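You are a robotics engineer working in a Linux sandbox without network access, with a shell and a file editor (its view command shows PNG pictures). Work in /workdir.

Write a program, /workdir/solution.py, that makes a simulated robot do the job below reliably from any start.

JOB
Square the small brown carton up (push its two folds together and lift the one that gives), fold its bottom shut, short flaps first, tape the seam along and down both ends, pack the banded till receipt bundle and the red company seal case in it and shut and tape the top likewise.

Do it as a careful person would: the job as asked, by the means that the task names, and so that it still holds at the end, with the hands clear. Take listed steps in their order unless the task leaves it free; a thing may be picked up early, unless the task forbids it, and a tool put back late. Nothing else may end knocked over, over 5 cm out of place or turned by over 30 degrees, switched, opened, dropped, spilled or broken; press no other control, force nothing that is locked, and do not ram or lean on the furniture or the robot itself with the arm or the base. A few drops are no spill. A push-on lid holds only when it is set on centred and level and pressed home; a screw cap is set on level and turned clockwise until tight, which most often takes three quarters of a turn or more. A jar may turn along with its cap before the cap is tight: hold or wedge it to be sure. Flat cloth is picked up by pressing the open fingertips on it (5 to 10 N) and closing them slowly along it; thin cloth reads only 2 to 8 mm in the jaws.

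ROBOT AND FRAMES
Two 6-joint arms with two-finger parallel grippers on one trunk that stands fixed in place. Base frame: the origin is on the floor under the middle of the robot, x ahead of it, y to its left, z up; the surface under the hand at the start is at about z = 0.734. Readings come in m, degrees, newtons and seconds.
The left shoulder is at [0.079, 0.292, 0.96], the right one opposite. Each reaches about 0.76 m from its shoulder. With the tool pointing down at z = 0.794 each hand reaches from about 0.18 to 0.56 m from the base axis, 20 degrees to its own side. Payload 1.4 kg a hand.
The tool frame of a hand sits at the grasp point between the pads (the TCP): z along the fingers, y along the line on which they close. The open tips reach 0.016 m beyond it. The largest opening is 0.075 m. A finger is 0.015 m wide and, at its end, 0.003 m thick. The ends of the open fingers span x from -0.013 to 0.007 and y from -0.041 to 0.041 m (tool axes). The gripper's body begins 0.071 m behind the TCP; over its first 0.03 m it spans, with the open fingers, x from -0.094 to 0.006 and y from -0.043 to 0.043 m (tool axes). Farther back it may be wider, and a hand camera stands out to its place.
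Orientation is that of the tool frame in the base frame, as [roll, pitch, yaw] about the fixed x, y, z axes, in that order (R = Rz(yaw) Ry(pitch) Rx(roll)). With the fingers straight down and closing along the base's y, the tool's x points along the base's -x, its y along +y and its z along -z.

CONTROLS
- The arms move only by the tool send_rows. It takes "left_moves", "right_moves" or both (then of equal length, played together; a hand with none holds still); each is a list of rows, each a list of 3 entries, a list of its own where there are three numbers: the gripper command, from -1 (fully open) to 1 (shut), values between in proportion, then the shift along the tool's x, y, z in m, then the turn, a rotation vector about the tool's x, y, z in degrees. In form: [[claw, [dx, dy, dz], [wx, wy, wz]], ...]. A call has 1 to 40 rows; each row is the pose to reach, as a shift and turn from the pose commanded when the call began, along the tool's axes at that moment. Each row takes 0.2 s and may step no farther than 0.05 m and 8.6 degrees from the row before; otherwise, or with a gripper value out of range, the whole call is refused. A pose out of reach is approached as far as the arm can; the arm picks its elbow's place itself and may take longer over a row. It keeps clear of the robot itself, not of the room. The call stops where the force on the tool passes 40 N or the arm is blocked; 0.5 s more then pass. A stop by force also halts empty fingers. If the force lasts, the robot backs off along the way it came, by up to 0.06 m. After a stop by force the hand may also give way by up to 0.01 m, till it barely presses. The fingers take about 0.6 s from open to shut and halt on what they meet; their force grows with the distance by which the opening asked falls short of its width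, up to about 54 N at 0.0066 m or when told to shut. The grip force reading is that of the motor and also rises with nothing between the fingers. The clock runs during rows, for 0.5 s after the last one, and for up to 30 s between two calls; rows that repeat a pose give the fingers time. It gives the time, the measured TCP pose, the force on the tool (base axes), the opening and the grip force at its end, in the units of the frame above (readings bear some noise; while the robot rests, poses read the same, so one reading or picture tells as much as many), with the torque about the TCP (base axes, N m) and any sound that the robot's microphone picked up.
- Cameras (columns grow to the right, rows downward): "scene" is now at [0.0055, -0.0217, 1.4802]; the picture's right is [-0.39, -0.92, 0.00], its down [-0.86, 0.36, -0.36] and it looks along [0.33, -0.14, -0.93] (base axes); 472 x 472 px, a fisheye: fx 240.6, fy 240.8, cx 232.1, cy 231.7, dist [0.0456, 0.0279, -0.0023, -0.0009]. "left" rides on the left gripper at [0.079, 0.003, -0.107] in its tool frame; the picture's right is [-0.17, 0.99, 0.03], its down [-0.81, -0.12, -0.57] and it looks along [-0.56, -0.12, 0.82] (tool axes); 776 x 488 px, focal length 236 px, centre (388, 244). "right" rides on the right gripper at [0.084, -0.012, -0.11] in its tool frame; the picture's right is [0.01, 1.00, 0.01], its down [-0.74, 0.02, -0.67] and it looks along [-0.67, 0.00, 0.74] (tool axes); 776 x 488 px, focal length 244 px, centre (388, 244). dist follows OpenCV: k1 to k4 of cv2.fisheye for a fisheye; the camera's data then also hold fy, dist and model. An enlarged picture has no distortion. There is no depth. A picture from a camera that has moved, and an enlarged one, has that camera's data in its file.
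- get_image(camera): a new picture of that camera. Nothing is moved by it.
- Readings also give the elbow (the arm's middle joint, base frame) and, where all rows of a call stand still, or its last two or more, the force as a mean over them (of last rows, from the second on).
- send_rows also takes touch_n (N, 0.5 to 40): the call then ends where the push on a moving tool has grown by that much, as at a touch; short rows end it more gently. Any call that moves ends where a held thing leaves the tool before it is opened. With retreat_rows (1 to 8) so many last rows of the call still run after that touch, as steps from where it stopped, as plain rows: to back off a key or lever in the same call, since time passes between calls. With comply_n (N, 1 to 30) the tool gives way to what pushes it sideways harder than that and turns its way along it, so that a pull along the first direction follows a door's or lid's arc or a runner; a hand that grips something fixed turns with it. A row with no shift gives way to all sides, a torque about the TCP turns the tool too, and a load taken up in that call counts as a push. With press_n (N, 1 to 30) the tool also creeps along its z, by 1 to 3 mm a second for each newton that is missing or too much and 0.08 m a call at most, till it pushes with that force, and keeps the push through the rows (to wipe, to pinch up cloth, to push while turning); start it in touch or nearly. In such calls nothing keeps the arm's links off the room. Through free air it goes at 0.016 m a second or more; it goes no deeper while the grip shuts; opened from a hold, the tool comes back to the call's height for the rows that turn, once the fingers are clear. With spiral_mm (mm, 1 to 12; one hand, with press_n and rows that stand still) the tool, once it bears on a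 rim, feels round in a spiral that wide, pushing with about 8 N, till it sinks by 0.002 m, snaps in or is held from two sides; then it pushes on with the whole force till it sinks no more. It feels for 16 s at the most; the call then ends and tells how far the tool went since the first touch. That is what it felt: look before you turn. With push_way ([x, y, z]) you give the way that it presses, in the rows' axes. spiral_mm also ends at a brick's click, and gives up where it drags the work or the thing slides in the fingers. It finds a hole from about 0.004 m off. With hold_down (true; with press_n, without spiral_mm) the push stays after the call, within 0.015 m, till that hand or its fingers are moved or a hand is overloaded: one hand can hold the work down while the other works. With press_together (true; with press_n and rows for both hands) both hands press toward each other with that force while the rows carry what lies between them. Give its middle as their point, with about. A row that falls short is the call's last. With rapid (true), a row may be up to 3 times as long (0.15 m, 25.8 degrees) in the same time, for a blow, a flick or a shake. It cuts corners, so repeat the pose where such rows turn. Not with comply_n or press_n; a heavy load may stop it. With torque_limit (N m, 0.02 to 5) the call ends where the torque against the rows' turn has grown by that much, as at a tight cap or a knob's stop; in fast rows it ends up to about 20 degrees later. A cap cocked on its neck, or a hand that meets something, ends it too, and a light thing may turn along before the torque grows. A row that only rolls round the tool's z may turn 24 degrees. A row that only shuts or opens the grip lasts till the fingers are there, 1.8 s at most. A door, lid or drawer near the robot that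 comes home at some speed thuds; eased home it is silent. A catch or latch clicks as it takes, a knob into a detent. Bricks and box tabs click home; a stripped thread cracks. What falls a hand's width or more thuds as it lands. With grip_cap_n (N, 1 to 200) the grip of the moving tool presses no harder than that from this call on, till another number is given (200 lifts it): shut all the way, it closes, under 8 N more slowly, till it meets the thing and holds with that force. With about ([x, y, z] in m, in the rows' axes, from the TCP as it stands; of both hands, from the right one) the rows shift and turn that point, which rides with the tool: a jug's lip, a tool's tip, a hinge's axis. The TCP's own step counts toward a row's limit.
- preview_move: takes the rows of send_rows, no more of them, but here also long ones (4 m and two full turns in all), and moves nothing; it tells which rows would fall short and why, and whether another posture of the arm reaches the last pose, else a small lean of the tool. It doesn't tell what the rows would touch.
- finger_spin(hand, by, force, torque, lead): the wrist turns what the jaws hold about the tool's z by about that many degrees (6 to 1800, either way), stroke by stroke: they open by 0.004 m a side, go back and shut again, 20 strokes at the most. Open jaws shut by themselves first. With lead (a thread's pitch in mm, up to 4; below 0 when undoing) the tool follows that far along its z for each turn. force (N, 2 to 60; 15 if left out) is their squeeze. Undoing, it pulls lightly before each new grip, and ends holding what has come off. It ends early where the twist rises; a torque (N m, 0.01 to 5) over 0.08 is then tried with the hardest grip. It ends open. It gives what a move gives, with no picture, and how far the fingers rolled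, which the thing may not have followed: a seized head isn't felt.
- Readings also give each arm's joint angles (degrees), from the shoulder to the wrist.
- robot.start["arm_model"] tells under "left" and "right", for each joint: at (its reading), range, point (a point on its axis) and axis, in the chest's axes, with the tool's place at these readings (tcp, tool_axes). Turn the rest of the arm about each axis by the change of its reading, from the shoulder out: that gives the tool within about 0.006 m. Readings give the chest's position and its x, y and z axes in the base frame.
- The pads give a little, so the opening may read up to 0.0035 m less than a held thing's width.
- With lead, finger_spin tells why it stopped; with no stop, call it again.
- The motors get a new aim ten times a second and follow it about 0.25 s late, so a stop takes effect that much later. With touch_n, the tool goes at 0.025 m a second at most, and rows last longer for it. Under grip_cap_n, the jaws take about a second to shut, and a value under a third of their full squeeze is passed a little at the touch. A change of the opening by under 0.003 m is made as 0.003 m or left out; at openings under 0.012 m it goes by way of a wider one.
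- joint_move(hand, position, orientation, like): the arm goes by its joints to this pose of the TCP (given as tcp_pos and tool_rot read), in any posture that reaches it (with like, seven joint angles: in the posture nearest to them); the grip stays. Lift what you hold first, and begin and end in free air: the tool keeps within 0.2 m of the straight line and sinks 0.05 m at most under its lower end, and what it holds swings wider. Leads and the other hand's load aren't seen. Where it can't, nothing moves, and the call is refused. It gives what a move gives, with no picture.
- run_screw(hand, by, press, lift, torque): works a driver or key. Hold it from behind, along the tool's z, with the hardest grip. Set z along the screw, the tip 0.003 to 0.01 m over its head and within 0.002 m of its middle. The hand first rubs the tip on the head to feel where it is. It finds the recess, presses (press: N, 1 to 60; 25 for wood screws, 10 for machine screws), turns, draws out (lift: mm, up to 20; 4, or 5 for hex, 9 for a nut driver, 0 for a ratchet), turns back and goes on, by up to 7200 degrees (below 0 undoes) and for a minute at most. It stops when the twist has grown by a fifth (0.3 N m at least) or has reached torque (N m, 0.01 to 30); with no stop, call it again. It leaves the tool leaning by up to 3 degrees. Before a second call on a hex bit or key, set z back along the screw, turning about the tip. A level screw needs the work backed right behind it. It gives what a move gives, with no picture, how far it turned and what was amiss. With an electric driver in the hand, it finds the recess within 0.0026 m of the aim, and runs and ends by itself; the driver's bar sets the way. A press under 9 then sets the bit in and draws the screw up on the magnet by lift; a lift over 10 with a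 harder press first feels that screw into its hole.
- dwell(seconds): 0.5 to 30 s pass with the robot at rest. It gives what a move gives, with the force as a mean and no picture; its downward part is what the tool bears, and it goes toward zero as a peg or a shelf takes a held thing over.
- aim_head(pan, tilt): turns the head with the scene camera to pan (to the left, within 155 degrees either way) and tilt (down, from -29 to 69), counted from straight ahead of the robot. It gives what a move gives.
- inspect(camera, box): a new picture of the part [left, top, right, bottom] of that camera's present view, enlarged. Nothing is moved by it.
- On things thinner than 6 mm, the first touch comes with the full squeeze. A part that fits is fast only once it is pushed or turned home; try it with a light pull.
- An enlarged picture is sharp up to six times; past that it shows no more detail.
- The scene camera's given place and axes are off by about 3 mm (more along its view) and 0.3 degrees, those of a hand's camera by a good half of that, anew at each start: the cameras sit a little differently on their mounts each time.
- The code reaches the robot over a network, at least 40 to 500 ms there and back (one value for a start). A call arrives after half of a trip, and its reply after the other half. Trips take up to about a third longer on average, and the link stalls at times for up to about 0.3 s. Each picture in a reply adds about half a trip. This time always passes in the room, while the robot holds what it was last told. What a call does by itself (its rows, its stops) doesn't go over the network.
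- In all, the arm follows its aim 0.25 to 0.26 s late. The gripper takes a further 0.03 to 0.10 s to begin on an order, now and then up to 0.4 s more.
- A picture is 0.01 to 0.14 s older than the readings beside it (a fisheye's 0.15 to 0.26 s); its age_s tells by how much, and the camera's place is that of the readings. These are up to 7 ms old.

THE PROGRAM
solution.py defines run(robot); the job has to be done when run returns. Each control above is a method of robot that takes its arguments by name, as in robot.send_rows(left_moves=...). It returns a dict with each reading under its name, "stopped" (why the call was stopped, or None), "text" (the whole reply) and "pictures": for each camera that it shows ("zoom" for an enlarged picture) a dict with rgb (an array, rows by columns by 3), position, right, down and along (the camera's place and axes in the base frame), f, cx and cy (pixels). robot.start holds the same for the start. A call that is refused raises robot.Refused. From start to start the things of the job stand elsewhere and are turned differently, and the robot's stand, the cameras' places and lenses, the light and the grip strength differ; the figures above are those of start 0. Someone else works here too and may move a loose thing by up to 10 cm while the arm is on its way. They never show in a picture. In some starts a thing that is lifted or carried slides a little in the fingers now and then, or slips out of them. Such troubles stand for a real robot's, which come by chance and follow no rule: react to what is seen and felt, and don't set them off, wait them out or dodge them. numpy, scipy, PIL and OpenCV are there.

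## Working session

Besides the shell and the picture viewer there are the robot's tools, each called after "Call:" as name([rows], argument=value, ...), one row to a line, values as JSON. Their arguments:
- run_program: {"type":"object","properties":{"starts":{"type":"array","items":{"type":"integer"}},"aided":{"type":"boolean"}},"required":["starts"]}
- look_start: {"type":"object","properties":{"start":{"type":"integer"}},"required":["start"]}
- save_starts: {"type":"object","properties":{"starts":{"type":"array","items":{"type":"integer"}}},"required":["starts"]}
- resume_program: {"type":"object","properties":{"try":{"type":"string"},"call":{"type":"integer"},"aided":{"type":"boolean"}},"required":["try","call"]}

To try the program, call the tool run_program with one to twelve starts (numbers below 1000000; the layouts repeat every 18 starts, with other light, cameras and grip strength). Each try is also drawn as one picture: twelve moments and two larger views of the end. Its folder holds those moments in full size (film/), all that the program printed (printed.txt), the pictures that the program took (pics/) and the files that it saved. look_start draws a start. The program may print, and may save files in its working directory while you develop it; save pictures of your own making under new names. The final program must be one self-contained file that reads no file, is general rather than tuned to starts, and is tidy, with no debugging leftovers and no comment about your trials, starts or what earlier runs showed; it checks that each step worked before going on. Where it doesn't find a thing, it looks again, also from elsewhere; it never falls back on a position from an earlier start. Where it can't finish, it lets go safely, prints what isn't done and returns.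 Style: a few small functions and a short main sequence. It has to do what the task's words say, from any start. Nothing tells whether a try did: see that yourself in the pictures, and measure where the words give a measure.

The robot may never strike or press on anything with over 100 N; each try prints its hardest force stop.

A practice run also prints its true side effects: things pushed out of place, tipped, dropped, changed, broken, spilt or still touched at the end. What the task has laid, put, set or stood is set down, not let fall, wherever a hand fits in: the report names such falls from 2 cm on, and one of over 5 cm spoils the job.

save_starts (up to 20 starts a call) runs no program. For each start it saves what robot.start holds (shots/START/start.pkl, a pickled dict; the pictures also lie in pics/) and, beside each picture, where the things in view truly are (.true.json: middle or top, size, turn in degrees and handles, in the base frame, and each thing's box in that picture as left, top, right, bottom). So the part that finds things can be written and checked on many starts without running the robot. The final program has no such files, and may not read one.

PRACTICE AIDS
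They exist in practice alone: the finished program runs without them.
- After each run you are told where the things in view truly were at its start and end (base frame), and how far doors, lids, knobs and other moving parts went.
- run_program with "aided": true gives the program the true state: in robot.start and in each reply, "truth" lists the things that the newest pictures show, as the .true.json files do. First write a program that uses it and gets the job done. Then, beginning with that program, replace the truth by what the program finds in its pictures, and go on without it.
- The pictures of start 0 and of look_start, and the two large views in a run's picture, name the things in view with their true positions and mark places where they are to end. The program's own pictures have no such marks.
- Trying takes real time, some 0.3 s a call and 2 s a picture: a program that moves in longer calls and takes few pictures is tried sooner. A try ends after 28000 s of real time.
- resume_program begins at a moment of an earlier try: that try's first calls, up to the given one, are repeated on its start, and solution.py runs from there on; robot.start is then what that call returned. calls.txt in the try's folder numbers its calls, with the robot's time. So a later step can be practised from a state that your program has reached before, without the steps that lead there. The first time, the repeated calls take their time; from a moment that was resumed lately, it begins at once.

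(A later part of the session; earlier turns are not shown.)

```bash
cd /workdir && sed -n 1,520p solution.py
```

```text
"""Erects a flat carton, tapes its bottom, packs two things into it and tapes its top."""
from collections import namedtuple
from contextlib import suppress
from itertools import chain, combinations, pairwise, product

import cv2
import numpy as np
from scipy.spatial.transform import Rotation

X, Y, Z = np.eye(3)
SIDES = ('left', 'right')
WIDE, TIP = 0.075, 0.016


class Trouble(Exception):
    """A step has not worked."""


# ---------------------------------------------------------------- poses

def unit(v):
    return np.asarray(v, float) / np.linalg.norm(v)


def rot(axis, deg):
    return cv2.Rodrigues(unit(axis) * np.radians(deg))[0]


def rotvec(R):
    return np.degrees(Rotation.from_matrix(R).as_rotvec())


def pose(p=(0, 0, 0), R=np.eye(3)):
    T = np.eye(4)
    T[:3, :3], T[:3, 3] = R, p
    return T


def nudge(d):
    """The pose of a shift in mm and a turn in degrees."""
    return pose(np.divide(d[:3], 1000), cv2.Rodrigues(np.radians(d[3:]))[0])


def axes(z, x):
    z = unit(z)
    x = unit(x - z * np.dot(x, z))
    return np.column_stack([x, np.cross(z, x), z])


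def inv(T):
    return pose(-T[:3, :3].T @ T[:3, 3], T[:3, :3].T)


def at(T, p):
    return np.asarray(p, float) @ T[:3, :3].T + T[:3, 3]


def shifted(T, d):
    return pose(T[:3, 3] + d, T[:3, :3])


def above(T, height):
    return shifted(T, Z * height)


def backed(T, distance):
    return T @ pose(-Z * distance)


def blend(A, B, t):
    turn = np.radians(rotvec(A[:3, :3].T @ B[:3, :3]))
    return pose(A[:3, 3] + t * (B[:3, 3] - A[:3, 3]), A[:3, :3] @ cv2.Rodrigues(t * turn)[0])


def gap(A, B):
    return np.linalg.norm(A[:3, 3] - B[:3, 3]), np.linalg.norm(rotvec(A[:3, :3].T @ B[:3, :3]))


def tips(T):
    return at(T, Z * TIP)


def span(A, B):
    return np.linalg.norm(tips(A) - tips(B))


def hand(point, away, pitch=0, lean=0):
    """The fingertips on a point, the camera opposite to `away`: pitched toward that way, then leaned about it."""
    R = rot(away, lean) @ rot(np.cross(away, Z), pitch) @ axes(-Z, -away)
    return pose(point - R[:, 2] * TIP, R)


# ---------------------------------------------------------------- arms

BASE = {'left': np.array([0.06, 0.3, 0.96]), 'right': np.array([0.06, -0.3, 0.96])}
LIMITS = np.array([[-148, 148], [-88, 118], [2, 175], [-88, 88], [-88, 88], [-118, 118]], float)
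UPPER, FORE, BEND, WRIST, HAND = 0.264, 0.2523, 13.76, 0.074, np.array([0.0445, 0, 0.166])
STIFFNESS = np.array([80, 80, 80, 10, 10, 10])
LAG, SAG, PLAY = np.array([0.62, 1.37, 0.98, 0.7, 1.0, 0.75]), np.array([0, 0.15, 0.15, 0.25, 0, 0]), 0.19
PARKED = {'left': np.array([60, -10, 100, 80, 0, 0.]), 'right': np.array([-70, -10, 100, 80, 0, 0.])}
RAISED = {'left': np.array([-25, 5, 85, 75, 0, 0.]), 'right': np.array([25, 5, 85, 75, 0, 0.])}


def joints(side, T):
    """Joint angles (pan, shoulder, elbow, pitch, yaw, roll) and the stretch, 1 at the end of the reach."""
    R = T[:3, :3]
    w = T[:3, 3] - R @ HAND - BASE[side]
    pan = np.arctan2(w[1], w[0])
    out, across = np.array([np.cos(pan), np.sin(pan), 0]), np.array([-np.sin(pan), np.cos(pan), 0])
    pitch, yaw = np.arctan2(R[:, 2] @ out, R[2, 2]) % (2 * np.pi), np.arcsin(np.clip(R[:, 2] @ across, -1, 1))
    unrolled = out * np.cos(pitch) - Z * np.sin(pitch)
    roll = np.arctan2(-unrolled @ R[:, 1], unrolled @ R[:, 0])
    r, h = w @ out - 0.02 - WRIST * np.sin(pitch), w[2] - WRIST * np.cos(pitch)
    elbow = np.arccos(np.clip((r * r + h * h - UPPER ** 2 - FORE ** 2) / (2 * UPPER * FORE), -1, 1))
    shoulder = np.arctan2(r, h) - np.arctan2(FORE * np.sin(elbow), UPPER + FORE * np.cos(elbow))
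    q = np.degrees([pan, shoulder, elbow, pitch - shoulder - elbow, yaw, roll]) + [0, 0, BEND, -BEND, 0, 0]
    return q, np.hypot(r, h) / (UPPER + FORE)


def tool(side, q):
    """The pose of the tool at these joint angles."""
    slopes = np.radians([q[1], q[1] + q[2] - BEND, q[1] + q[2] + q[3]])
    lengths, pan = np.array([UPPER, FORE, WRIST]), rot(Z, q[0])
    R = pan @ rot(Y, q[1] + q[2] + q[3]) @ rot(X, -q[4]) @ rot(Z, q[5])
    return pose(BASE[side] + pan @ [0.02 + lengths @ np.sin(slopes), 0, lengths @ np.cos(slopes)] + R @ HAND, R)


def bent(side, T, change):
    return tool(side, joints(side, T)[0] + change)


def arc(side, A, B):
    """Poses from one to the other with all joints turning evenly; they crowd at the end, for a soft stop."""
    a, b = joints(side, A)[0], joints(side, B)[0]
    return [tool(side, a + t * (b - a)) for t in (*np.linspace(0, 0.95, 9), 0.98, 0.993, 1)]


def margin(side, T):
    """Degrees left to the nearest joint limit, or their like to the robot's own body; below 0 out of reach."""
    q, stretch = joints(side, T)
    beyond = np.maximum(abs(at(T, [[0, 0, 0], [0.084, 0, -0.122], -HAND])) - [0.14, 0.38, 0.9], 0)
    body = (np.linalg.norm(beyond, axis=1) - [0.04, 0.035, 0.072]).min()
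    return min((q - LIMITS[:, 0]).min(), (LIMITS[:, 1] - q).min(), (0.975 - stretch) * 250, body * 400)


def levers(side, q, point):
    """How a point of the tool moves with each joint, in metres a radian."""
    return (np.array([at(tool(side, q + d), point) for d in np.eye(6)]) - at(tool(side, q), point)) / np.radians(1)


def loaded(side, T, force, point=(0, 0, TIP)):
    """The pose to ask for, so that the soft arm stands at T while this point of the tool pushes with the force."""
    q, stretch = joints(side, T)
    if stretch >= 1 or not np.any(force):
        return T
    return tool(side, q + np.degrees(levers(side, q, point) @ force / STIFFNESS))


def ease(side, way):
    return min(margin(side, T) for T in way)


def easiest_of(side, choices, way):
    """The first choice whose way lies well within reach, else the best."""
    tried = []
    for choice in choices:
        tried.append((ease(side, way(choice)), choice))
        if tried[-1][0] > 10:
            break
    return max(tried, key=lambda t: t[0])[1]


def easiest(side, ways):
    return easiest_of(side, ways, list)


class Rig:
    """Both arms. Poses are true ones: the joints' errors and their friction are made up for."""

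    def __init__(self, robot):
        self.robot, self.last = robot, robot.dwell(seconds=0.5)
        self.error = {s: np.zeros(9) for s in SIDES}
        self.lead = {s: np.zeros(6) for s in SIDES}
        self.jaws = {s: WIDE for s in SIDES}
        self.sent, self.goal, self.in_step = {}, {}, {}
        for side in SIDES:
            self.restart(side)

    def reading(self, side):
        R = Rotation.from_euler('xyz', self.last[side + '_tool_rot'], degrees=True).as_matrix()
        return pose(self.last[side + '_tcp_pos'], R)

    def angles(self, side):
        """The joint angles with the gears' play, which the hand's weight or the last move has taken up."""
        q = joints(side, self.reading(side))[0]
        wrist = np.tanh(levers(side, q, [-0.035, 0, -0.105])[3:, 2] / 0.012)
        return q - PLAY * np.r_[self.lead[side][0] / LAG[0], 0, 0, wrist]

    def where(self, side, angles=None):
        angles = self.angles(side) if angles is None else angles
        return shifted(tool(side, angles + self.error[side][:6]), self.error[side][6:])

    def lag(self, side, T):
        """By how much the joints fall short of a pose."""
        return joints(side, T)[0] - joints(side, self.where(side))[0]

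    def opening(self, side):
        return self.last[side + '_opening']

    def restart(self, side):
        """Makes the commanded pose a known one. Close to the robot's body that is refused, and has to wait."""
        self.sent[side], self.in_step[side] = self.reading(side), False
        with suppress(self.robot.Refused):
            self.last = self.robot.joint_move(hand=side, position=self.last[side + '_tcp_pos'],
                                              orientation=self.last[side + '_tool_rot'])
            self.in_step[side] = True
        self.goal[side], self.lead[side] = self.where(side), np.zeros(6)

    def row(self, side, T):
        old, new = (joints(side, shifted(U, -self.error[side][6:]))[0] for U in (self.goal[side], T))
        self.goal[side], self.lead[side] = T, np.clip(self.lead[side] + 3 * (new - old), -LAG, LAG)
        return tool(side, np.clip(new - self.error[side][:6] + self.lead[side] - SAG, *(LIMITS + [0.5, -0.5]).T))

    def send(self, aims, **options):
        steps = {s: [inv(self.sent[s]) @ aim[s] for aim in aims] for s in aims[0]}
        rows = {s + '_moves': [[1 - 2 * self.jaws[s] / WIDE, D[:3, 3].tolist(), rotvec(D[:3, :3]).tolist()]
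                               for D in steps[s]] for s in steps}
        try:
            self.last = self.robot.send_rows(**rows, **options)
        except self.robot.Refused as refusal:
            self.last = dict(self.last, stopped=str(refusal))
        self.sent.update(aims[-1])
        trouble = self.last['stopped'] or 'short by' in self.last['text'] and 'an arm falls short'
        if trouble:
            for side in SIDES if self.last['stopped'] else aims[0]:
                self.restart(side)
            raise Trouble(trouble)

    def move(self, left=None, right=None, speed=0.15, spin=30):
        """Takes one hand or both through poses; lists of equal length are played together."""
        ways = {s: list(np.reshape(w, (-1, 4, 4))) for s, w in zip(SIDES, (left, right)) if w is not None}
        if min(ease(s, w) for s, w in ways.items()) < -6:
            raise Trouble('a place is out of reach')
        ways = {s: [self.goal[s], *w, w[-1]] for s, w in ways.items()}
        aims = [{s: self.sent[s] for s in ways}]
        for i in range(min(map(len, ways.values())) - 1):
            count = int(np.max([np.divide(gap(*w[i:i + 2]), (speed / 5, spin / 5)) for w in ways.values()])) + 1
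            for t in np.arange(1, count + 1) / count:
                old, new = aims[-1], {s: self.row(s, blend(*w[i:i + 2], t)) for s, w in ways.items()}
                parts = int(np.max([np.divide(gap(old[s], new[s]), (0.049, 8.4)) for s in ways])) + 1
                aims += [{s: blend(old[s], new[s], (k + 1) / parts) for s in ways} for k in range(parts)]
        for first in range(1, len(aims), 40):
            self.send(aims[first:first + 40])

    def swing(self, left=None, right=None):
        """Takes one hand or both to a pose by the joints."""
        self.move(**{s: arc(s, self.goal[s], T)[1:] for s, T in zip(SIDES, (left, right)) if T is not None}, speed=0.22, spin=40)

    def grip(self, **widths):
        """Sets the jaws. Letting a thing go may end the call early, so it is then sent again."""
        self.jaws.update(widths)
        for _ in range(2):
            with suppress(Trouble):
                return self.send([{s: self.sent[s] for s in widths}] * 3)

    def let_down(self, **widths):
        """Slackens the grip, so that a heavy thing in it settles, and then opens the jaws."""
        for cap in (4, 200, 200):
            with suppress(Trouble):
                self.send([{s: self.sent[s] for s in widths}] * 3, grip_cap_n=cap)
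            self.jaws.update(widths)

    def take(self, **widths):
        self.grip(**dict.fromkeys(widths, 0))
        self.check_hold(**widths)

    def require(self, fact, otherwise):
        if not fact:
            raise Trouble(otherwise)

    def check_hold(self, **widths):
        for side, width in widths.items():
            self.require(width / 4 < self.opening(side) < width + 0.012, f'the {side} hand does not hold what it should')

    def park(self, *sides):
        self.swing(**{s: tool(s, PARKED[s]) for s in sides or SIDES})
        for side in sides or SIDES:
            if not self.in_step[side] or span(self.where(side), self.goal[side]) > 0.007:
                self.restart(side)


# ---------------------------------------------------------------- shapes

LONG, SHORT, CARD, FLAP, TOP = 0.21, 0.15, 0.0037, 0.0765, 0.053
FRONT, RIGHT, BACK, LEFT = range(4)
HINGES, INWARD = (0.0505, 0.0468, 0.0505, 0.0468), (-1, -1, 1, 1)
TABLE, FLAT = 0.734, 2
CASE_SIDES = 0.3, 0.85  # the part of the rounded case's height that shows in its outline
ROLLER = np.array([0.1415, -0.051, 0.029])

# The middle of a thing, the height that it rests on and its turn. A carton stands at tip 0 and lies at tip 90;
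# skew is the angle between its walls; the rest are the angles of its upper (or near) flaps and of the others.
Carton = namedtuple('Carton', 'x y z yaw tip skew front right back left under', defaults=(90, FLAT, 0, 0, 0, 0, 0))
Gun = namedtuple('Gun', 'x y z yaw')
Tray = namedtuple('Tray', 'x y z yaw length width height', defaults=(0, 0.26, 0.23, 0.013))
Bundle = namedtuple('Bundle', Tray._fields, defaults=(0, 0.124, 0.054, 0.042))
Case = namedtuple('Case', Tray._fields, defaults=(0, 0.095, 0.034, 0.028))


def name_of(thing):
    return type(thing).__name__.lower()


def ground(thing):
    return pose(thing[:3], rot(Z, thing.yaw))


def is_at(thing, place, distance, turn):
    return np.all(np.less(gap(ground(thing), ground(place)), (distance, turn)))


def between(a, b, t):
    return type(a)(*np.add(a, t * np.subtract(b, a)))


def placed(thing, place, **changes):
    return thing._make(place[:4] + thing[4:])._replace(**changes)


def block(corner, *edges):
    return corner + np.array(list(product((0, 1), repeat=3))) @ np.array(edges)


def ring(radius, height):
    """Points round the axis of the gun's roll."""
    return np.array([[0.036 + radius * np.cos(a), 0.008 + radius * np.sin(a), height] for a in np.radians(range(0, 360, 15))])


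def middle(carton):
    """The pose of the carton's middle: x runs along its seams, z toward its upper flaps."""
    tip, skew, under = np.radians([carton.tip, carton.skew, carton.under])
    height = (CARD + SHORT / 2 * np.sin(skew)) * abs(np.sin(tip)) + (TOP + 0.074 * np.cos(under)) * np.cos(tip)
    return ground(carton) @ pose(Z * height, rot(X, carton.tip))


def hinge(carton, flap):
    """The pose of the middle of a flap's crease, with x along it."""
    R, sign = rot(Z, carton.skew), INWARD[flap]
    wall = pose(-X * sign * LONG / 2, R) if flap % 2 else pose(R[:, 0] * sign * SHORT / 2)
    return middle(carton) @ wall @ pose([0, sign * CARD / 2, HINGES[flap]])


def carton_shape(carton):
    pieces = []
    for flap, (width, half, angle) in enumerate(zip((LONG, SHORT) * 2, HINGES, carton[6:10])):
        T, panel = hinge(carton, flap), block([-0.5, -CARD / 2, 0], X, Y * CARD, Z)
        pieces.append(at(T, panel * [width + 0.003, 1, -2 * half]))
        for drop, turn in ((0, angle), (2 * half, 180 - carton.under)):
            pieces.append(at(T @ pose(-Z * drop, rot(X, INWARD[flap] * turn)), panel * [width - 0.004, 1, FLAP]))
    return pieces


def shape(thing):
    """The corners of the convex pieces that make up a thing."""
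    if isinstance(thing, Carton):
        return carton_shape(thing)
    if not isinstance(thing, Gun):
        low, high = CASE_SIDES if isinstance(thing, Case) else (0, 1)
        return [at(ground(thing), block([-0.5, -0.5, low], X, Y, Z * (high - low)) * thing[4:])]
    roll = [*ring(0.054, 0.005), *ring(0.054, 0.053)]
    handle = block([-0.1535, -0.029, 0.016], X * 0.12, Y * 0.022, Z * 0.026)
    return [at(ground(thing), roll), at(ground(thing), handle)]


# ---------------------------------------------------------------- pictures

ROOM_COLOUR, CARD_COLOUR, TABLE_COLOUR = (1.02, 1, 0.94), (0.87, 0.76, 0.55), (0.44, 0.57, 0.45)
CELL = 0.004
GRID = np.stack(np.meshgrid(np.arange(0.0, 0.95, CELL), np.arange(-0.95, 0.65, CELL), indexing='ij'), -1)


def camera_pose(picture):
    return pose(picture['position'], np.column_stack([picture[k] for k in ('right', 'down', 'along')]))


def project(picture, points):
    x, y, z = np.moveaxis(at(inv(picture['pose']), points), -1, 0)
    scale = 1 / np.maximum(z, 0.01)
    if picture.get('model') == 'fisheye':
        angle = np.arctan2(np.hypot(x, y), z)
        scale = angle * np.polyval([*picture['dist'][::-1], 1], angle ** 2) / (np.hypot(x, y) + 1e-9)
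    return np.stack([picture['cx'] - 0.5 + picture['f'] * scale * x,
                     picture['cy'] - 0.5 + picture.get('fy', picture['f']) * scale * y], -1)


def sample(image, pixels):
    return cv2.remap(image, pixels.astype(np.float32), None, cv2.INTER_LINEAR)


def white_of(picture):
    """White as bright as the brightest things in a view of the room, with the cast of those that aren't overexposed."""
    pixels = picture['rgb'].reshape(-1, 3)
    sound = pixels[(pixels.min(1) > 40) & (pixels.max(1) < 230)]
    return np.median(sound / sound[:, 1:2], 0) / ROOM_COLOUR * np.percentile(pixels[:, 1], 97.5)


def tints(picture):
    """Per pixel: how much redder than green, how much greener than blue, how bright."""
    rgb = cv2.GaussianBlur((picture['rgb'] / picture['white']).astype(np.float32), (0, 0), 0.7)
    r, g, b = np.moveaxis(np.log(rgb + 0.04), -1, 0)
    return r - g, g - b, rgb.mean(-1)


def all_of(*tests):
    return np.float32(np.clip(0.5 + np.min(tests, 0) / 0.16, 0, 1))


def brown(picture):
    red, yellow, _ = tints(picture)
    return all_of(red + 0.05, yellow - 0.15, yellow - red + 0.1)


def green(picture):
    red, yellow, _ = tints(picture)
    return all_of(-red - 0.08, yellow + 0.05)


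def fiery(picture):
    red, yellow, _ = tints(picture)
    return all_of(np.maximum(red - 0.33, (yellow - 0.75) / 3))


def pale(picture):
    red, yellow, light = tints(picture)
    return all_of(0.35 - red, 0.26 - yellow, light - 0.25, np.maximum(red + 0.1, light - 0.7))


def deep_red(picture):
    return all_of((tints(picture)[0] - picture['red'] - 0.27) / 2)


def colour_of(thing):
    return {Carton: brown, Gun: fiery, Tray: fiery, Bundle: pale, Case: deep_red}[type(thing)]


def silhouette(size, pixel_sets):
    mask = np.zeros(size[:2], np.uint8)
    for pixels in pixel_sets:
        cv2.fillConvexPoly(mask, cv2.convexHull(np.round(pixels).astype(np.int32)), 1)
    return mask


def opened(mask, size):
    return cv2.morphologyEx(np.uint8(mask), cv2.MORPH_OPEN, np.ones((size, size))) > 0


def grown(mask, size):
    return cv2.dilate(np.uint8(mask), np.ones((size, size)))


def covered_by(picture, pieces):
    return silhouette(picture['rgb'].shape, [project(picture, piece) for piece in pieces]) > 0


def from_above(picture, image, level):
    return sample(image, project(picture, np.dstack([GRID, np.full(GRID.shape[:2], level)])))


def cells(points):
    return (points[..., :2] - GRID[0, 0])[..., ::-1] / CELL


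def shadows(picture, thing):
    """The cells of the table that the corners of a thing hide from the camera."""
    eye = picture['pose'][:3, 3]
    return [cells(eye + (p - eye) * (thing.z - eye[2]) / (p[:, 2:] - eye[2])) for p in shape(thing)]


def search(picture, guess, turns, radius):
    """The thing, turned and moved by about the radius at most, to where on the table it covers its colour best."""
    seen, height, found = from_above(picture, colour_of(guess)(picture), guess.z), picture['pose'][2, 3], [(0, guess)]
    seen *= grown(table_top(picture, guess.z)[0], 41)
    seen *= np.clip(2 - np.linalg.norm(GRID - guess[:2], axis=-1) / radius, 0, 1)
    for turn in turns:
        thing = guess._replace(yaw=guess.yaw + turn)
        pieces = shadows(picture, thing)
        corner, size = np.vstack(pieces).min(0) - 5, np.ptp(np.vstack(pieces), axis=0)[::-1] + 11
        if (size >= seen.shape).any():
            continue
        mask = silhouette(size.astype(int), [p - corner for p in pieces])
        pattern = (2.0 * mask - grown(mask, 9)).astype(np.float32)
        _, score, _, spot = cv2.minMaxLoc(cv2.matchTemplate(seen, pattern, cv2.TM_CCORR))
        dy, dx = (spot - corner) * CELL * (height - np.vstack(shape(thing))[:, 2].mean()) / (height - thing.z)
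        found.append((score / mask.sum(), thing._replace(x=thing.x + dx, y=thing.y + dy)))
    return max(found)[1]


def table_top(picture, level):
    """The cells of the whole table top, and those where it is bare."""
    bare, red = opened(from_above(picture, green(picture), level) > 0.5, 3), from_above(picture, tints(picture)[0], level)
    parts = cv2.connectedComponents(np.uint8(opened(bare & (red * bare.sum() < red[bare].sum() / 2), 9)))[1]
    sizes = np.bincount(parts[parts > 0], minlength=1)
    large = np.argwhere(sizes[parts] > sizes.max() / 5)
    if not len(large):
        raise Trouble('the table is not in view')
    return silhouette(bare.shape, [large[:, ::-1]]), bare


def outline(picture, pieces):
    """Points on the rim of the shape as it is seen: weights of its corners, and outward normals."""
    pixels = [project(picture, piece) for piece in pieces]
    mask, corners, first = silhouette(picture['rgb'].shape, pixels), np.vstack(pixels), 0
    pick, weights, normals = np.eye(len(corners)), [], []
    for piece in pixels:
        hull = first + cv2.convexHull(piece.astype(np.float32), returnPoints=False)[:, 0]
        first += len(piece)
        for a, b in zip(hull, np.roll(hull, -1)):
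            edge = corners[b] - corners[a]
            count = min(int(np.hypot(*edge) / 6 + 0.3), 100)
            weights += [pick[a] + (pick[b] - pick[a]) * (k + 0.5) / count for k in range(count)]
```

```bash
cd /workdir && sed -n 520,1010p solution.py
```

```text
            weights += [pick[a] + (pick[b] - pick[a]) * (k + 0.5) / count for k in range(count)]
            normals += [unit(edge[::-1] * [1, -1] + 1e-9)] * count
    weights, normals = np.array(weights), np.array(normals)
    outer = sample(1 - mask, (weights @ corners + 2 * normals)[None])[0] > 0
    return weights[outer], normals[outer]


def edges(picture, seen, pieces, reach):
    """Where the colour ends, near each point of the shape's rim that shows such an end."""
    weights, normals = outline(picture, pieces)
    points, steps = project(picture, weights @ np.vstack(pieces)), np.arange(-reach - 4, reach + 5)
    profile = sample(seen, points[:, None] + normals[:, None] * steps[:, None])
    last = np.clip(np.cumsum(profile - 0.5, 1).argmax(1), 3, len(steps) - 5)
    near = np.take_along_axis(profile, last[:, None] + np.arange(-3, 5), 1)
    clear = near[:, :3].mean(1) - near[:, -3:].mean(1) > 0.4
    offsets = steps[last] - 1.5 + near[:, 2:6].sum(1)
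    return weights[clear], normals[clear], (points + normals * offsets[:, None])[clear], len(points)


def refine(scene, colour, guess, spread, reaches, more=lambda views: []):
    """Fits numbers, within about their spread of the guess, till the rim of the pieces lies on that of the colour
    in all views; scene(numbers) gives the views and the pieces. Also gives the share of the rim that then does."""
    def errors(x):
        views, pieces = scene(x)
        return np.concatenate([*(((project(view, weights @ np.vstack(pieces)) - targets) * normals).sum(1)
                                 for view, (weights, normals, targets, _) in zip(views, found)), more(views)])

    x, seen = np.array(guess, float), [colour(view) for view in scene(guess)[0]]
    free = np.flatnonzero(spread)
    steps = np.diag(spread)[free]
    for reach in reaches:
        views, pieces = scene(x)
        found = [edges(view, s, pieces, reach) for view, s in zip(views, seen)]
        miss, change = errors(x), np.zeros(len(free))
        slope = np.array([errors(x + step / 100) - miss for step in steps]) * 100
        for _ in range(10):
            trust = slope * 0.1 / (1 + ((miss + change @ slope) * 5 / reach) ** 2)
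            change = -np.linalg.solve(trust @ slope.T + np.eye(len(free)), trust @ miss + (x - guess)[free] / steps.sum(1))
        x += change @ steps
    return x, (abs(errors(x)[:sum(len(f[0]) for f in found)]) < 3).sum() / max(1, sum(f[3] for f in found))


def leeway(thing):
    """How far each number of a thing may be off."""
    spread = [0.03, 0.03, 0, 12]
    if isinstance(thing, Carton):
        return spread + [0, 15 * (thing.skew > FLAT and not thing.under)] + ([0] * 5 if thing.tip else [8, 1, 8 * (thing.back < 30), 1, 0])
    return (spread + [0.006, 0.003, 0.002])[:len(thing)]


def fit(picture, guess):
    """How well the guess is borne out, the share of the thing's rim that is seen, and the thing as it lies."""
    def scene(x):
        return [picture], shape(guess._make(x))

    x, share = refine(scene, colour_of(guess), np.array(guess), leeway(guess), (60, 45, 30, 20, 12, 8, 6))
    return share - np.linalg.norm((x - guess)[:4] / [1, 1, 1, 300]), share, guess._make(x)


def like_spots(pictures):
    """Spots that two pictures show alike: the numbers of the two pictures, and the ray to the spot in each."""
    marks = [cv2.SIFT_create(1500).detectAndCompute(p['rgb'], None) for p in pictures]
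    rays = [[unit([k.pt[0] + 0.25 - p['cx'], k.pt[1] + 0.25 - p['cy'], p['f']]) for k in keys]
            for p, (keys, _) in zip(pictures, marks)]
    spots = [((i, j), (rays[i][best.queryIdx], rays[j][best.trainIdx]))
             for i, j in combinations(range(len(pictures)), 2)
             for best, second in cv2.BFMatcher().knnMatch(marks[i][1], marks[j][1], k=2)
             if best.distance < 0.7 * second.distance]
    pairs, rays = map(np.array, zip(*spots))
    off_the_hand = np.linalg.norm(rays[:, 0] - rays[:, 1], axis=1) > 0.02
    return pairs[off_the_hand], rays[off_the_hand]


def ray_misses(views, pairs, rays):
    """By how much the two rays to each spot miss each other, in thirds of a pixel."""
    poses = np.array([view['pose'] for view in views])[pairs]
    rays = np.einsum('nkij,nkj->nki', poses[..., :3, :3], rays)
    normals = np.cross(poses[:, :1, :3, 3] - poses[:, 1:, :3, 3], rays)
    return 720 * (normals[:, 0] * rays[:, 1]).sum(1) / (np.linalg.norm(normals, axis=(1, 2)) + 1e-9)


class Eye:
    """The three cameras, with their poses corrected."""

    def __init__(self, rig):
        self.rig, self.robot = rig, rig.robot
        self.robot.aim_head(pan=-15, tilt=60)
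        rig.last = self.robot.dwell(seconds=1)
        self.wide = {name: self.robot.get_image(camera=name)['pictures'][name] for name in ('scene', *SIDES)}
        self.mount = {s: inv(rig.reading(s)) @ camera_pose(self.wide[s]) for s in SIDES}
        self.white = dict.fromkeys(self.wide, white_of(self.wide['scene']))
        self.error, self.red = {name: np.zeros(6) for name in self.wide}, 0

    def corrected(self, picture):
        name = picture['name']
        T = self.rig.where(name, picture['angles']) @ self.mount[name] if name in SIDES else camera_pose(picture)
        error = nudge(self.error[name])
        T = T @ error if name in SIDES else pose(T[:3, 3]) @ error @ pose(R=T[:3, :3])
        return dict(picture, pose=T, white=self.white[name], red=self.red)

    def picture(self, name='scene'):
        self.rig.last = self.robot.dwell(seconds=0.5)
        picture = self.robot.get_image(camera=name)['pictures'][name]
        return self.corrected(dict(picture, name=name, angles=name in SIDES and self.rig.angles(name)))

    def zoom(self, *things):
        wide = self.wide['scene']
        pixels = project(dict(wide, pose=camera_pose(wide)), np.vstack(sum(map(shape, things), [])))
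        half = max(np.ptp(pixels, axis=0).max() * 0.56 + 8, 45)
        centre = np.clip((pixels.min(0) + pixels.max(0)) / 2, half, len(wide['rgb']) - 1 - half)
        reply = self.robot.inspect(camera='scene', box=[int(v) for v in (*(centre - half), *(centre + half))])
        return self.corrected(dict(reply['pictures']['zoom'], name='scene'))

    def outlooks(self, side, thing):
        """Postures from which a hand's camera sees a flat thing."""
        corners = np.vstack(shape(thing))
        for ahead, aside, roll, distance in product((-0.2, 0.15, 0.5, 1), (-1.5, -1, -0.5, 0, 0.5, 1),
                                                    range(60, 301, 30), (0.26, 0.31, 0.38)):
            R = axes([ahead, aside, -1], rot(Z, roll) @ X)
            view = R @ unit([-0.45, 0, 1])
            T = pose(thing[:3] - view * distance - R @ self.mount[side][:3, 3], R)
            pixels = project(dict(self.wide[side], pose=T @ self.mount[side]), corners)
            if view[2] < -0.5 and (pixels > 0).all(1).mean() > 0.85 and margin(side, T) > 10 and T[2, 3] > thing.z + 0.12:
                yield joints(side, T)[0]

    def look_round(self, side, thing, count):
        """Pictures of a thing from a hand's camera, in postures as unlike as may be."""
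        choices, chosen, pictures = list(self.outlooks(side, thing)), [PARKED[side]], []
        while len(chosen) <= min(count, len(choices)):
            chosen.append(max(choices, key=lambda q: np.linalg.norm(q - np.array(chosen), axis=1).min()))
        for q in sorted(chosen[1:], key=lambda q: q[5]):
            with suppress(Trouble):
                if not self.rig.in_step[side] or ease(side, arc(side, self.rig.goal[side], tool(side, q))) < 5:
                    self.rig.swing(**{side: tool(side, RAISED[side])})
                self.rig.swing(**{side: tool(side, q)})
            pictures.append(self.picture(side))
        self.rig.park(side)
        return pictures

    def overviews(self):
        """Pictures of the table: from the head, then from either hand."""
        yield self.picture()
        for side in SIDES:
            self.rig.swing(**{side: tool(side, RAISED[side])})
            picture = self.picture(side)
            self.rig.park(side)
            yield picture

    def find(self, guesses, turns):
        """The likeliest of the guesses, fitted to the thing as it is now. Where none fits, the table is searched."""
        searches = ([search(picture, guess, turns, 0.25) for guess in guesses] for picture in self.overviews())
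        fits = []
        for found, enough in zip(chain([guesses], searches), (0.6, 0.55, 0.5, 0.45)):
            picture = self.zoom(*found)
            fits += [fit(picture, guess) for guess in found]
            _, share, thing = max(fits)
            if share > enough:
                return thing
        raise Trouble(f'the {name_of(thing)} is not to be seen as it should be')

    def still_there(self, thing):
        _, share, seen = fit(self.zoom(thing), thing)
        return share > 0.25 and is_at(seen, thing, 0.005, 3)

    def seen_grip(self, grip):
        """The right hand's pose on the gun, as the roll's red hub shows it."""
        def held(x):
            return pose([*x[:2], 0]) @ grip @ pose(R=rot(Y, x[2]))

        def scene(x):
            return [dict(picture, pose=held(x) @ self.mount['right'])], [ring(0.037, 0.055)]

        def hub(view):
            red = tints(view)[0]
            return all_of((red - 0.7 * np.median(red[covered_by(view, [ring(0.03, 0.055)])])) / 3)

        picture = self.picture('right')
        x, share = refine(scene, hub, np.zeros(3), [0.01, 0.003, 8], (40, 25, 12, 6))
        return held(x * [1, 0, 1]) if share > 0.4 else grip

    def balance(self, pictures, carton):
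        """Sets each camera's white by the card and the table round it; the head's, which sees the room, only half way."""
        for name in self.white:
            views = [(p['rgb'], covered_by(p, shape(carton))) for p in pictures if p['name'] == name]
            card = np.vstack([rgb[mask] for rgb, mask in views])
            table = np.vstack([rgb[grown(mask, 41) > grown(mask, 9)] for rgb, mask in views])
            white = np.sqrt(np.median(card, 0) / CARD_COLOUR * np.median(table, 0) / TABLE_COLOUR)
            self.white[name] = white if name in SIDES else (white + self.white[name]) / 2

    def calibrate(self, pictures, carton):
        """Finds the errors of the arms and cameras, and the table's height, from pictures of the flat carton."""
        def scene(x):
            self.rig.error.update(left=x[4:13], right=x[13:22])
            self.error.update(left=x[22:28], right=x[28:34], scene=x[34:40])
            return [self.corrected(p) for p in pictures], shape(Carton(*x[:4]))

        self.balance(pictures, carton)
        spots, arm = like_spots(pictures), [3] * 6 + [0.008, 0.005, 0.004]
        spread = np.r_[0.02, 0.02, 0.012, 5, arm, arm, np.repeat([1.2, 0.12, 1.2, 0.12, 2.5, 0.25], 3)]
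        x, share = refine(scene, brown, np.r_[carton[:4], np.zeros(36)], spread, (70, 50, 30, 14, 8, 5),
                          lambda views: ray_misses(views, *spots))
        scene(x)
        return Carton(*x[:4]), share


# ---------------------------------------------------------------- moves on the carton

PITCHES, CREASING = (20, 30, 40, 50, 60), (15, 30, 46, 33, 20)


def hovering(way, height):
    return [above(way[0], height), *way, above(way[-1], height)]


def slide(job, carton, place):
    """Drags, under the fingertips, that end of the flat carton which is the farther from its place."""
    ends = ([at(ground(state), [along, 0, 2 * CARD]) for state in (carton, place)] for along in (0.12, -0.12))
    start, end = max(ends, key=lambda pair: np.linalg.norm(pair[1] - pair[0]))
    away, push = unit((start - BASE['right']) * [1, 1, 0]), 2.5 * unit(end - start) - 5 * Z
    before, first, last, after = easiest('right', (hovering([hand(p, rot(Z, turn) @ away, pitch) for p in (start, end)], 0.08)
                                                   for turn in (0, -80, 80) for pitch in (0, 10, 20)))
    job.jaws['right'] = 0.01
    job.approach(carton, right=before)
    job.move(right=[first, loaded('right', first, -5 * Z), loaded('right', last, push), last, after], speed=0.07)


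def proud(carton):
    """By how much the right jaws have to open wider, for the upper fingertip to meet a fold that has risen already."""
    return np.clip((carton.skew - FLAT) * 0.0036, 0, 0.07)


def at_fold(side, carton, pitch, skew=0, force=0, weight=0, out=0, up=0):
    """The fingertips against the fold on their own side. The left ones climb the wall, to keep the wrist above the goods."""
    G, wall = ground(carton), rot(Y, -max(skew, carton.skew - FLAT)) @ X
    diagonal, climb = X * LONG + wall * SHORT, wall * np.interp(skew, [48, 100], [0, 0.04])
    fold, push = X * (skew / 2400 - (LONG + SHORT * np.cos(np.radians(carton.skew))) / 2), unit(diagonal) * force
    out += 0.006 * np.sin(np.radians(pitch))
    if side == 'left':
        T = hand(fold + climb + [-out - 0.002, 0, 0.003 + up], Y, pitch, -np.interp(skew, [48, 115], [35, 50]))
        push = push * X - Z * 0.4 * force
    else:
        T = hand(fold + diagonal + [out + 0.0035, 0, 0.005 + up] + unit(X - Z) * proud(carton) / 2, Y, pitch, 47)
        push = -push
    return loaded(side, G @ T, G[:3, :3] @ push - Z * weight)


def square(job, carton):
    """Pushes the folds together and lifts the right one, past square, since the card springs back.
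    The tips only meet the folds at their creases while they bear on the table."""
    def poses(side, pitch, stations):
        return [at_fold(side, carton, pitch, *station) for station in stations]

    def way(side, *stations):
        return poses(side, pitches[side], stations)

    def hands(*stations):
        return [way(side, *stations) for side in SIDES]

    first, last = (0, 0, 0, 0.012, 0.08), (55, 0, 0, 0.03, 0.06)
    pitches = {s: easiest_of(s, range(0, 31, 5), lambda p: poses(s, p, [first, (20, 16), [120], last])) for s in SIDES}
    job.jaws.update(left=0, right=0.005 + proud(carton))
    job.approach(carton, *(way[0] for way in hands(first)))
    job.move(*hands((0, 0, 0, 0.012, 0.01)), speed=0.1)
    job.move(*hands((0, 0, 2, 0.012)), speed=0.04)
    job.move(way('left', (0, 7, 5, 0.01)), way('right', (0, 13, 4.5, -0.008)), speed=0.04)
    spans = []
    for force in range(13, 25, 2):
        job.move(way('left', (0, force - 5, 5, 0.01)), way('right', (20, force, 1, -0.008)), speed=0.025)
        job.require(span(job.where('right'), job.goal['right']) > 0.012, 'a fold has slipped off the fingertips')
        spans.append(span(*map(job.where, SIDES)))
        if spans[-1] < max(0.356, spans[0] - 0.005):
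            break
    else:
        job.move(*hands((5, 6, 2), [0], (0, 0, 0, 0.015)), speed=0.04)
        raise Trouble('the carton does not give')
    job.move(*hands(*((a, np.interp(a, [36, 60], [force - 3, 6]), 1) for a in range(36, 121, 12))), speed=0.05)
    job.move(*hands((95, 2), [70], (55, 0, 0, 0.02), last), speed=0.07)


def on_flap(carton, flap, angle, pitch, along=0, reach=0.055):
    """A hand with the flap between its fingertips."""
    return hinge(carton, flap) @ pose(R=rot(X, INWARD[flap] * angle)) @ hand([along, 0, reach], X, pitch)


def stand_up(job, carton, place):
    """Takes the lying carton by its uppermost near flap, stands it up clear of the tray and slides it to its place."""
    def way(pitch):
        poses = [on_flap(between(carton, beside, t), BACK, 18 * t - 30, pitch, -0.02, 0.048) for t in np.linspace(0.1, 1, 7)]
        before, first = (pose(on_flap(carton, BACK, carton.back, pitch, -0.02, reach)[:3, 3],
                              on_flap(carton, BACK, slant, pitch)[:3, :3]) for reach, slant in ((0.068, -48), (0.048, -37)))
        return [above(before, 0.07), before, first, *(above(T, 0.01) for T in poses), poses[-1], shifted(poses[-1], Y * 0.025)]

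    beside = place._replace(y=place.y - 0.025)
    poses = easiest('left', map(way, PITCHES[1:]))
    job.jaws['left'] = WIDE
    job.approach(carton, left=poses[0])
    job.move(left=poses[1:3], speed=0.08)
    job.jaws['left'] = 0
    job.move(left=poses[3], speed=0.06)
    job.take(left=CARD)
    job.move(left=poses[4:], speed=0.08)
    job.grip(left=0.04)
    job.move(left=above(poses[-1], 0.08))


def true_up(job, carton, place):
    """Twists the standing carton by two flaps well past square, so that it comes back to square at its place."""
    def way(flap, along, pitch):
        return hovering([on_flap(state, flap, carton[6 + flap], pitch, along) for state in states], 0.07)

    twisted = place._replace(y=place.y - 0.075, yaw=place.yaw - 35, skew=142)
    states = [between(*ends, t) for ends in pairwise((carton, twisted, place, twisted, place)) for t in np.linspace(0, 1, 5)]
    left = easiest('left', (way(BACK, -0.04, pitch) for pitch in PITCHES))
    right = easiest('right', (way(RIGHT, 0, pitch) for pitch in PITCHES))
    job.jaws.update(left=0.05, right=0.05)
    job.approach(carton, left[0], right[0])
    job.move(left[1], right[1], speed=0.08)
    job.take(left=CARD, right=CARD)
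    job.move(left[2:-1], right[2:-1], speed=0.08, spin=20)
    job.grip(left=0.04, right=0.04)
    job.move(left[-1], right[-1])


def draw(job, carton, place, flap, angles):
    """Takes a flap, draws the carton by it to its place, and there leans the flap to these angles."""
    side, first, there = SIDES[flap % 2], carton[6 + flap], placed(carton, place)
    stations = [(carton, first, 0.125), (carton, first, 0.055), *((there, a, 0.055) for a in (first, *angles)),
                (there, angles[-1], 0.11), (there, angles[-1] / 2, 0.125)]
    way = easiest(side, ([on_flap(state, flap, angle, pitch, along, reach) for state, angle, reach in stations]
                         for along in ([0] if flap % 2 else [-0.02, -0.06]) for pitch in PITCHES))
    job.jaws[side] = 0.05 if first < 30 else 0.035
    job.approach(carton, **{side: way[0]})
    job.move(**{side: way[1]}, speed=0.08)
    job.take(**{side: CARD})
    job.move(**{side: way[2:-2]}, speed=0.08, spin=20)
    job.grip(**{side: 0.035})
    job.move(**{side: way[-2:]})


def against_flap(side, carton, flap, angle, force=0, up=0):
    """The shut fingertips on the outer face of a flap. Deep in the carton the hand has to be nearly upright."""
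    H, R = hinge(carton, flap), rot(X, INWARD[flap] * angle)
    inward, reach = -INWARD[flap] * R[:, 1], np.interp(angle, [50, 150], [0.06, 0.035])
    point = R[:, 2] * reach - inward * 0.003 + [-0.022, 0, up]
    lean = INWARD[flap] * np.interp(angle, [20, 90, 160], [-45, -25, -4])
    T, = easiest(side, ([H @ hand(point, X, pitch, lean)] for pitch in range(6, 7 if angle > 100 else 61, 4)))
    return loaded(side, T, H[:3, :3] @ inward * force)


def fold(job, carton, flaps, angle):
    """Pushes two facing flaps in at once, so that the two pushes cancel; a hand that lags behind is led farther."""
    def hands(*how):
        return [against_flap(side, carton, flap, *how) for side, flap in zip(SIDES, flaps)]

    job.jaws.update(left=0, right=0)
    job.approach(carton, *hands(-10, 0, 0.07))
    job.move(*zip(hands(-10), hands(15)), speed=0.1)
    lead = np.zeros((2, 6))
    for step, force in zip([*np.linspace(30, angle, 9), angle, angle], (3, 3.5, 4, 4.5, 5, 5, 5.5, 6, 7.5, 7.5, 7.5)):
        job.move(*map(bent, SIDES, hands(step, force), lead), speed=0.05)
        lead = np.clip(lead + [0.8 * lag for lag in map(job.lag, SIDES, hands(step))], -6, 6)
    left, right = (tips(job.where(side)) - tips(T) for side, T in zip(SIDES, hands(angle)))
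    job.move(*zip(*map(hands, np.linspace(angle, 30, 6)), hands(10, 0, 0.07)), speed=0.1)
    job.require(max(abs(left[2]), abs(right[2]), np.linalg.norm(left - right) / 2) < 0.008, 'the flaps have not gone all the way')


def at_end(side, carton, across, lean, pitch, force=0, out=0, up=0):
    """An open hand with the pad of its lower finger on the carton's end, near the top."""
    M, sign = middle(carton), -1 if side == 'left' else 1
    R, pad = rot(Z, carton.yaw) @ rot(X, pitch) @ hand(0, Y, 0, sign * lean)[:3, :3], np.array([0, -sign * WIDE / 2, TIP])
    T = pose(at(M, [sign * (0.107 + out), across, 0.033]) + Z * up - R @ pad, R)
    return loaded(side, T, (0.12 * Z - sign * M[:3, 0]) * force, pad)


def carry(job, carton, place, tip):
    """Takes the shut carton between two pads to its place. Held off its middle, it tips away from the robot."""
    def poses(side, tilt, stations):
        return [at_end(side, between(carton, there, min(1, 1.3 * t))._replace(tip=-tip * t), -0.055 * tip / 90, *tilt, *how)
                for t, *how in stations]

    def hands(*stations):
        return [poses(side, tilts[side], stations) for side in SIDES]

    first, last, there = (0, 0, 0.02, 0.05), (1, 0, 0.03, 0.05), placed(carton, place)
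    tilts = {s: easiest_of(s, product((33, 26, 20), PITCHES), lambda t: poses(s, t, [first, [0.6], [1], last])) for s in SIDES}
    job.jaws.update(left=WIDE, right=WIDE)
    job.approach(carton, *(way[0] for way in hands(first)))
    job.move(*hands((0, 0, 0.02), [0], (0, 4)), speed=0.05)
    job.move(*hands(*((t, 4, 0, 0.012 * (t < 0.8)) for t in np.linspace(0, 1, 10))), speed=0.05)
    job.move(*hands([1], (1, 0, 0.025), last), speed=0.07)


# ---------------------------------------------------------------- moves with the gun and the goods

HANDLE, GUN_WEIGHT, GUN_MIDDLE = 0.022, 5, np.array([0.02, 0, 0.025])
BRACKET, GRIP_DEPTH = np.array([0.07, 0, -0.118]), 0.016
WORK_GRIP = pose([-0.05, -0.018, 0.028], axes(rot(Y, -25) @ -Z, X))
CARRY_GRIP = WORK_GRIP @ pose(R=rot(Z, 180))


def with_gun(job, G, grip, push=(0, 0, 0)):
    """The pose to ask for, so that the gun hangs at G and its roller pushes with that force."""
    T = loaded('right', G @ grip, Z * job.gun_weight, at(inv(grip), GUN_MIDDLE))
    return loaded('right', T, push, at(inv(grip), ROLLER))


def lift_gun(job, gun, grip):
    """Picks the gun up and weighs it."""
    job.jaws['right'] = 0.06
    job.approach(gun, right=above(ground(gun) @ grip, 0.08))
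    job.move(right=ground(gun) @ grip, speed=0.08)
    job.take(right=HANDLE)
    if grip is WORK_GRIP:
        job.learn_grip()
    job.move(right=with_gun(job, ground(gun), grip), speed=0.06)
    for G in (above(ground(gun), height) for height in (0.03, 0.045)):
        job.move(right=with_gun(job, G, grip), speed=0.06)
        job.weigh_gun(G @ grip, at(inv(grip), GUN_MIDDLE))


def set_gun(job, gun, grip):
    job.check_hold(right=HANDLE)
    job.swing(right=with_gun(job, above(ground(gun), 0.04), grip))
    job.move(right=[with_gun(job, ground(gun), grip), ground(gun) @ grip], speed=0.05)
    job.grip(right=0.06)
    job.move(right=above(ground(gun) @ grip, 0.08))


def on_seam(job, carton, along, up, slope, across=-0.001, push=(0, 0, 0)):
    """The gun with its roller in the plane of the seam, its handle rising by the slope."""
    M = middle(carton)
    G = M @ pose([along, across, TOP + up], axes(-Y, rot(Y, slope) @ X)) @ pose(-ROLLER)
    return with_gun(job, G, job.gun_grip, M[:3, :3] @ push)


def tape(job, carton, offset=0):
    """Rolls tape up one end, along the seam and down the other end, and cuts it; the left hand holds the flaps down."""
    def roll(*stations, push=(0, 0, 0), speed=0.03):
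        job.move(right=[on_seam(job, track, *station, push=push) for station in stations], speed=speed)

    def steer(across, *stations):
        """Pressing on the top bends the arm sideways, so the roller is led back after each stretch."""
        for along, slope in stations:
            roll((along, 0.01, slope, across), push=-(4 + slope / 32) * Z)
            across += np.clip(0.8 * (0.004 - job.roller(track)[1]), -0.01, 0.01)
        return across

    track = placed(carton, (*at(ground(carton), Y * offset), carton.yaw))
    beside = middle(carton) @ hand([-0.072, 0.058, TOP], rot(Z, -50) @ X, 60)
    ready = on_seam(job, carton, 0.15, 0.03, 75)
    aside = bent('right', ready, [-30, 0, 0, 0, 0, 0])
    job.swing(right=aside)
    try:
        hold_shut(job, carton)
        job.swing(right=ready)
        job.look_at_gun()
        roll((0.145, -0.066, 92), (0.119, -0.066, 92), speed=0.06)
        roll((0.119, -0.066, 92), (0.119, -0.016, 92), push=-4.5 * X)
        roll((0.122, -0.01, 92), (0.122, 0.016, 92), (0.105, 0.016, 90, 0.003), speed=0.06)
        across = steer(0.007, (0.102, 90), (0.06, 88))
        job.move(left=above(job.where('left'), 0.02))
        job.jaws['left'] = 0.012
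        job.move(left=[above(beside, 0.03), beside, loaded('left', beside, -16 * Z)], speed=0.06)
        steer(across, (0.03, 80), (0, 72), (-0.05, 57))
        steer(0.009, (-0.1, 42))
        roll((-0.105, 0.016, 38), (-0.135, 0.014, 30), (-0.135, -0.013, 30), (-0.119, -0.013, 32), speed=0.06)
        roll((-0.119, -0.013, 32), push=4 * X)
        roll((-0.137, -0.013, 32), (-0.137, -0.028, 32), (-0.119, -0.028, 32), speed=0.06)
        roll((-0.119, -0.028, 32), (-0.119, -0.046, 35), (-0.119, -0.061, 41), push=4 * X)
        roll((-0.119, -0.058, 60), push=3 * X)
        roll((-0.135, -0.05, 60), speed=0.1)
    finally:
        with suppress(Trouble):
            job.move(right=above(job.goal['right'], TOP + 0.045 - job.roller(carton)[2]), speed=0.1)
        job.move(right=ready, speed=0.1)
        job.move(left=[job.where('left'), backed(job.where('left'), 0.02), bent('left', beside, [0, -10, 0, 0, 0, 0])], speed=0.08)
        job.swing(right=aside)


def on_item(item, pitch, lean=0):
    """A hand over a thing and on it, near one of its ends, so that the two fit into the carton together."""
    depth = GRIP_DEPTH + item.width / 4 * np.tan(np.radians(abs(lean)))
    T = ground(item) @ hand([-0.014 - item.length / 7, 0, item.height - depth], X, pitch, lean)
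    return backed(T, 0.08), T


def grip_on(item):
    """The thing, one way round or the other, and the least pitch and lean at which the hand reaches it."""
    tilts = sorted(product(range(-10, 51, 10), range(-24, 25, 8)), key=lambda t: t[0] + 2 * abs(t[1]))
    grips = ((item._replace(yaw=item.yaw + turn), *tilt) for tilt in tilts for turn in (0, 180))
    return easiest_of('left', grips, lambda grip: on_item(*grip))
```

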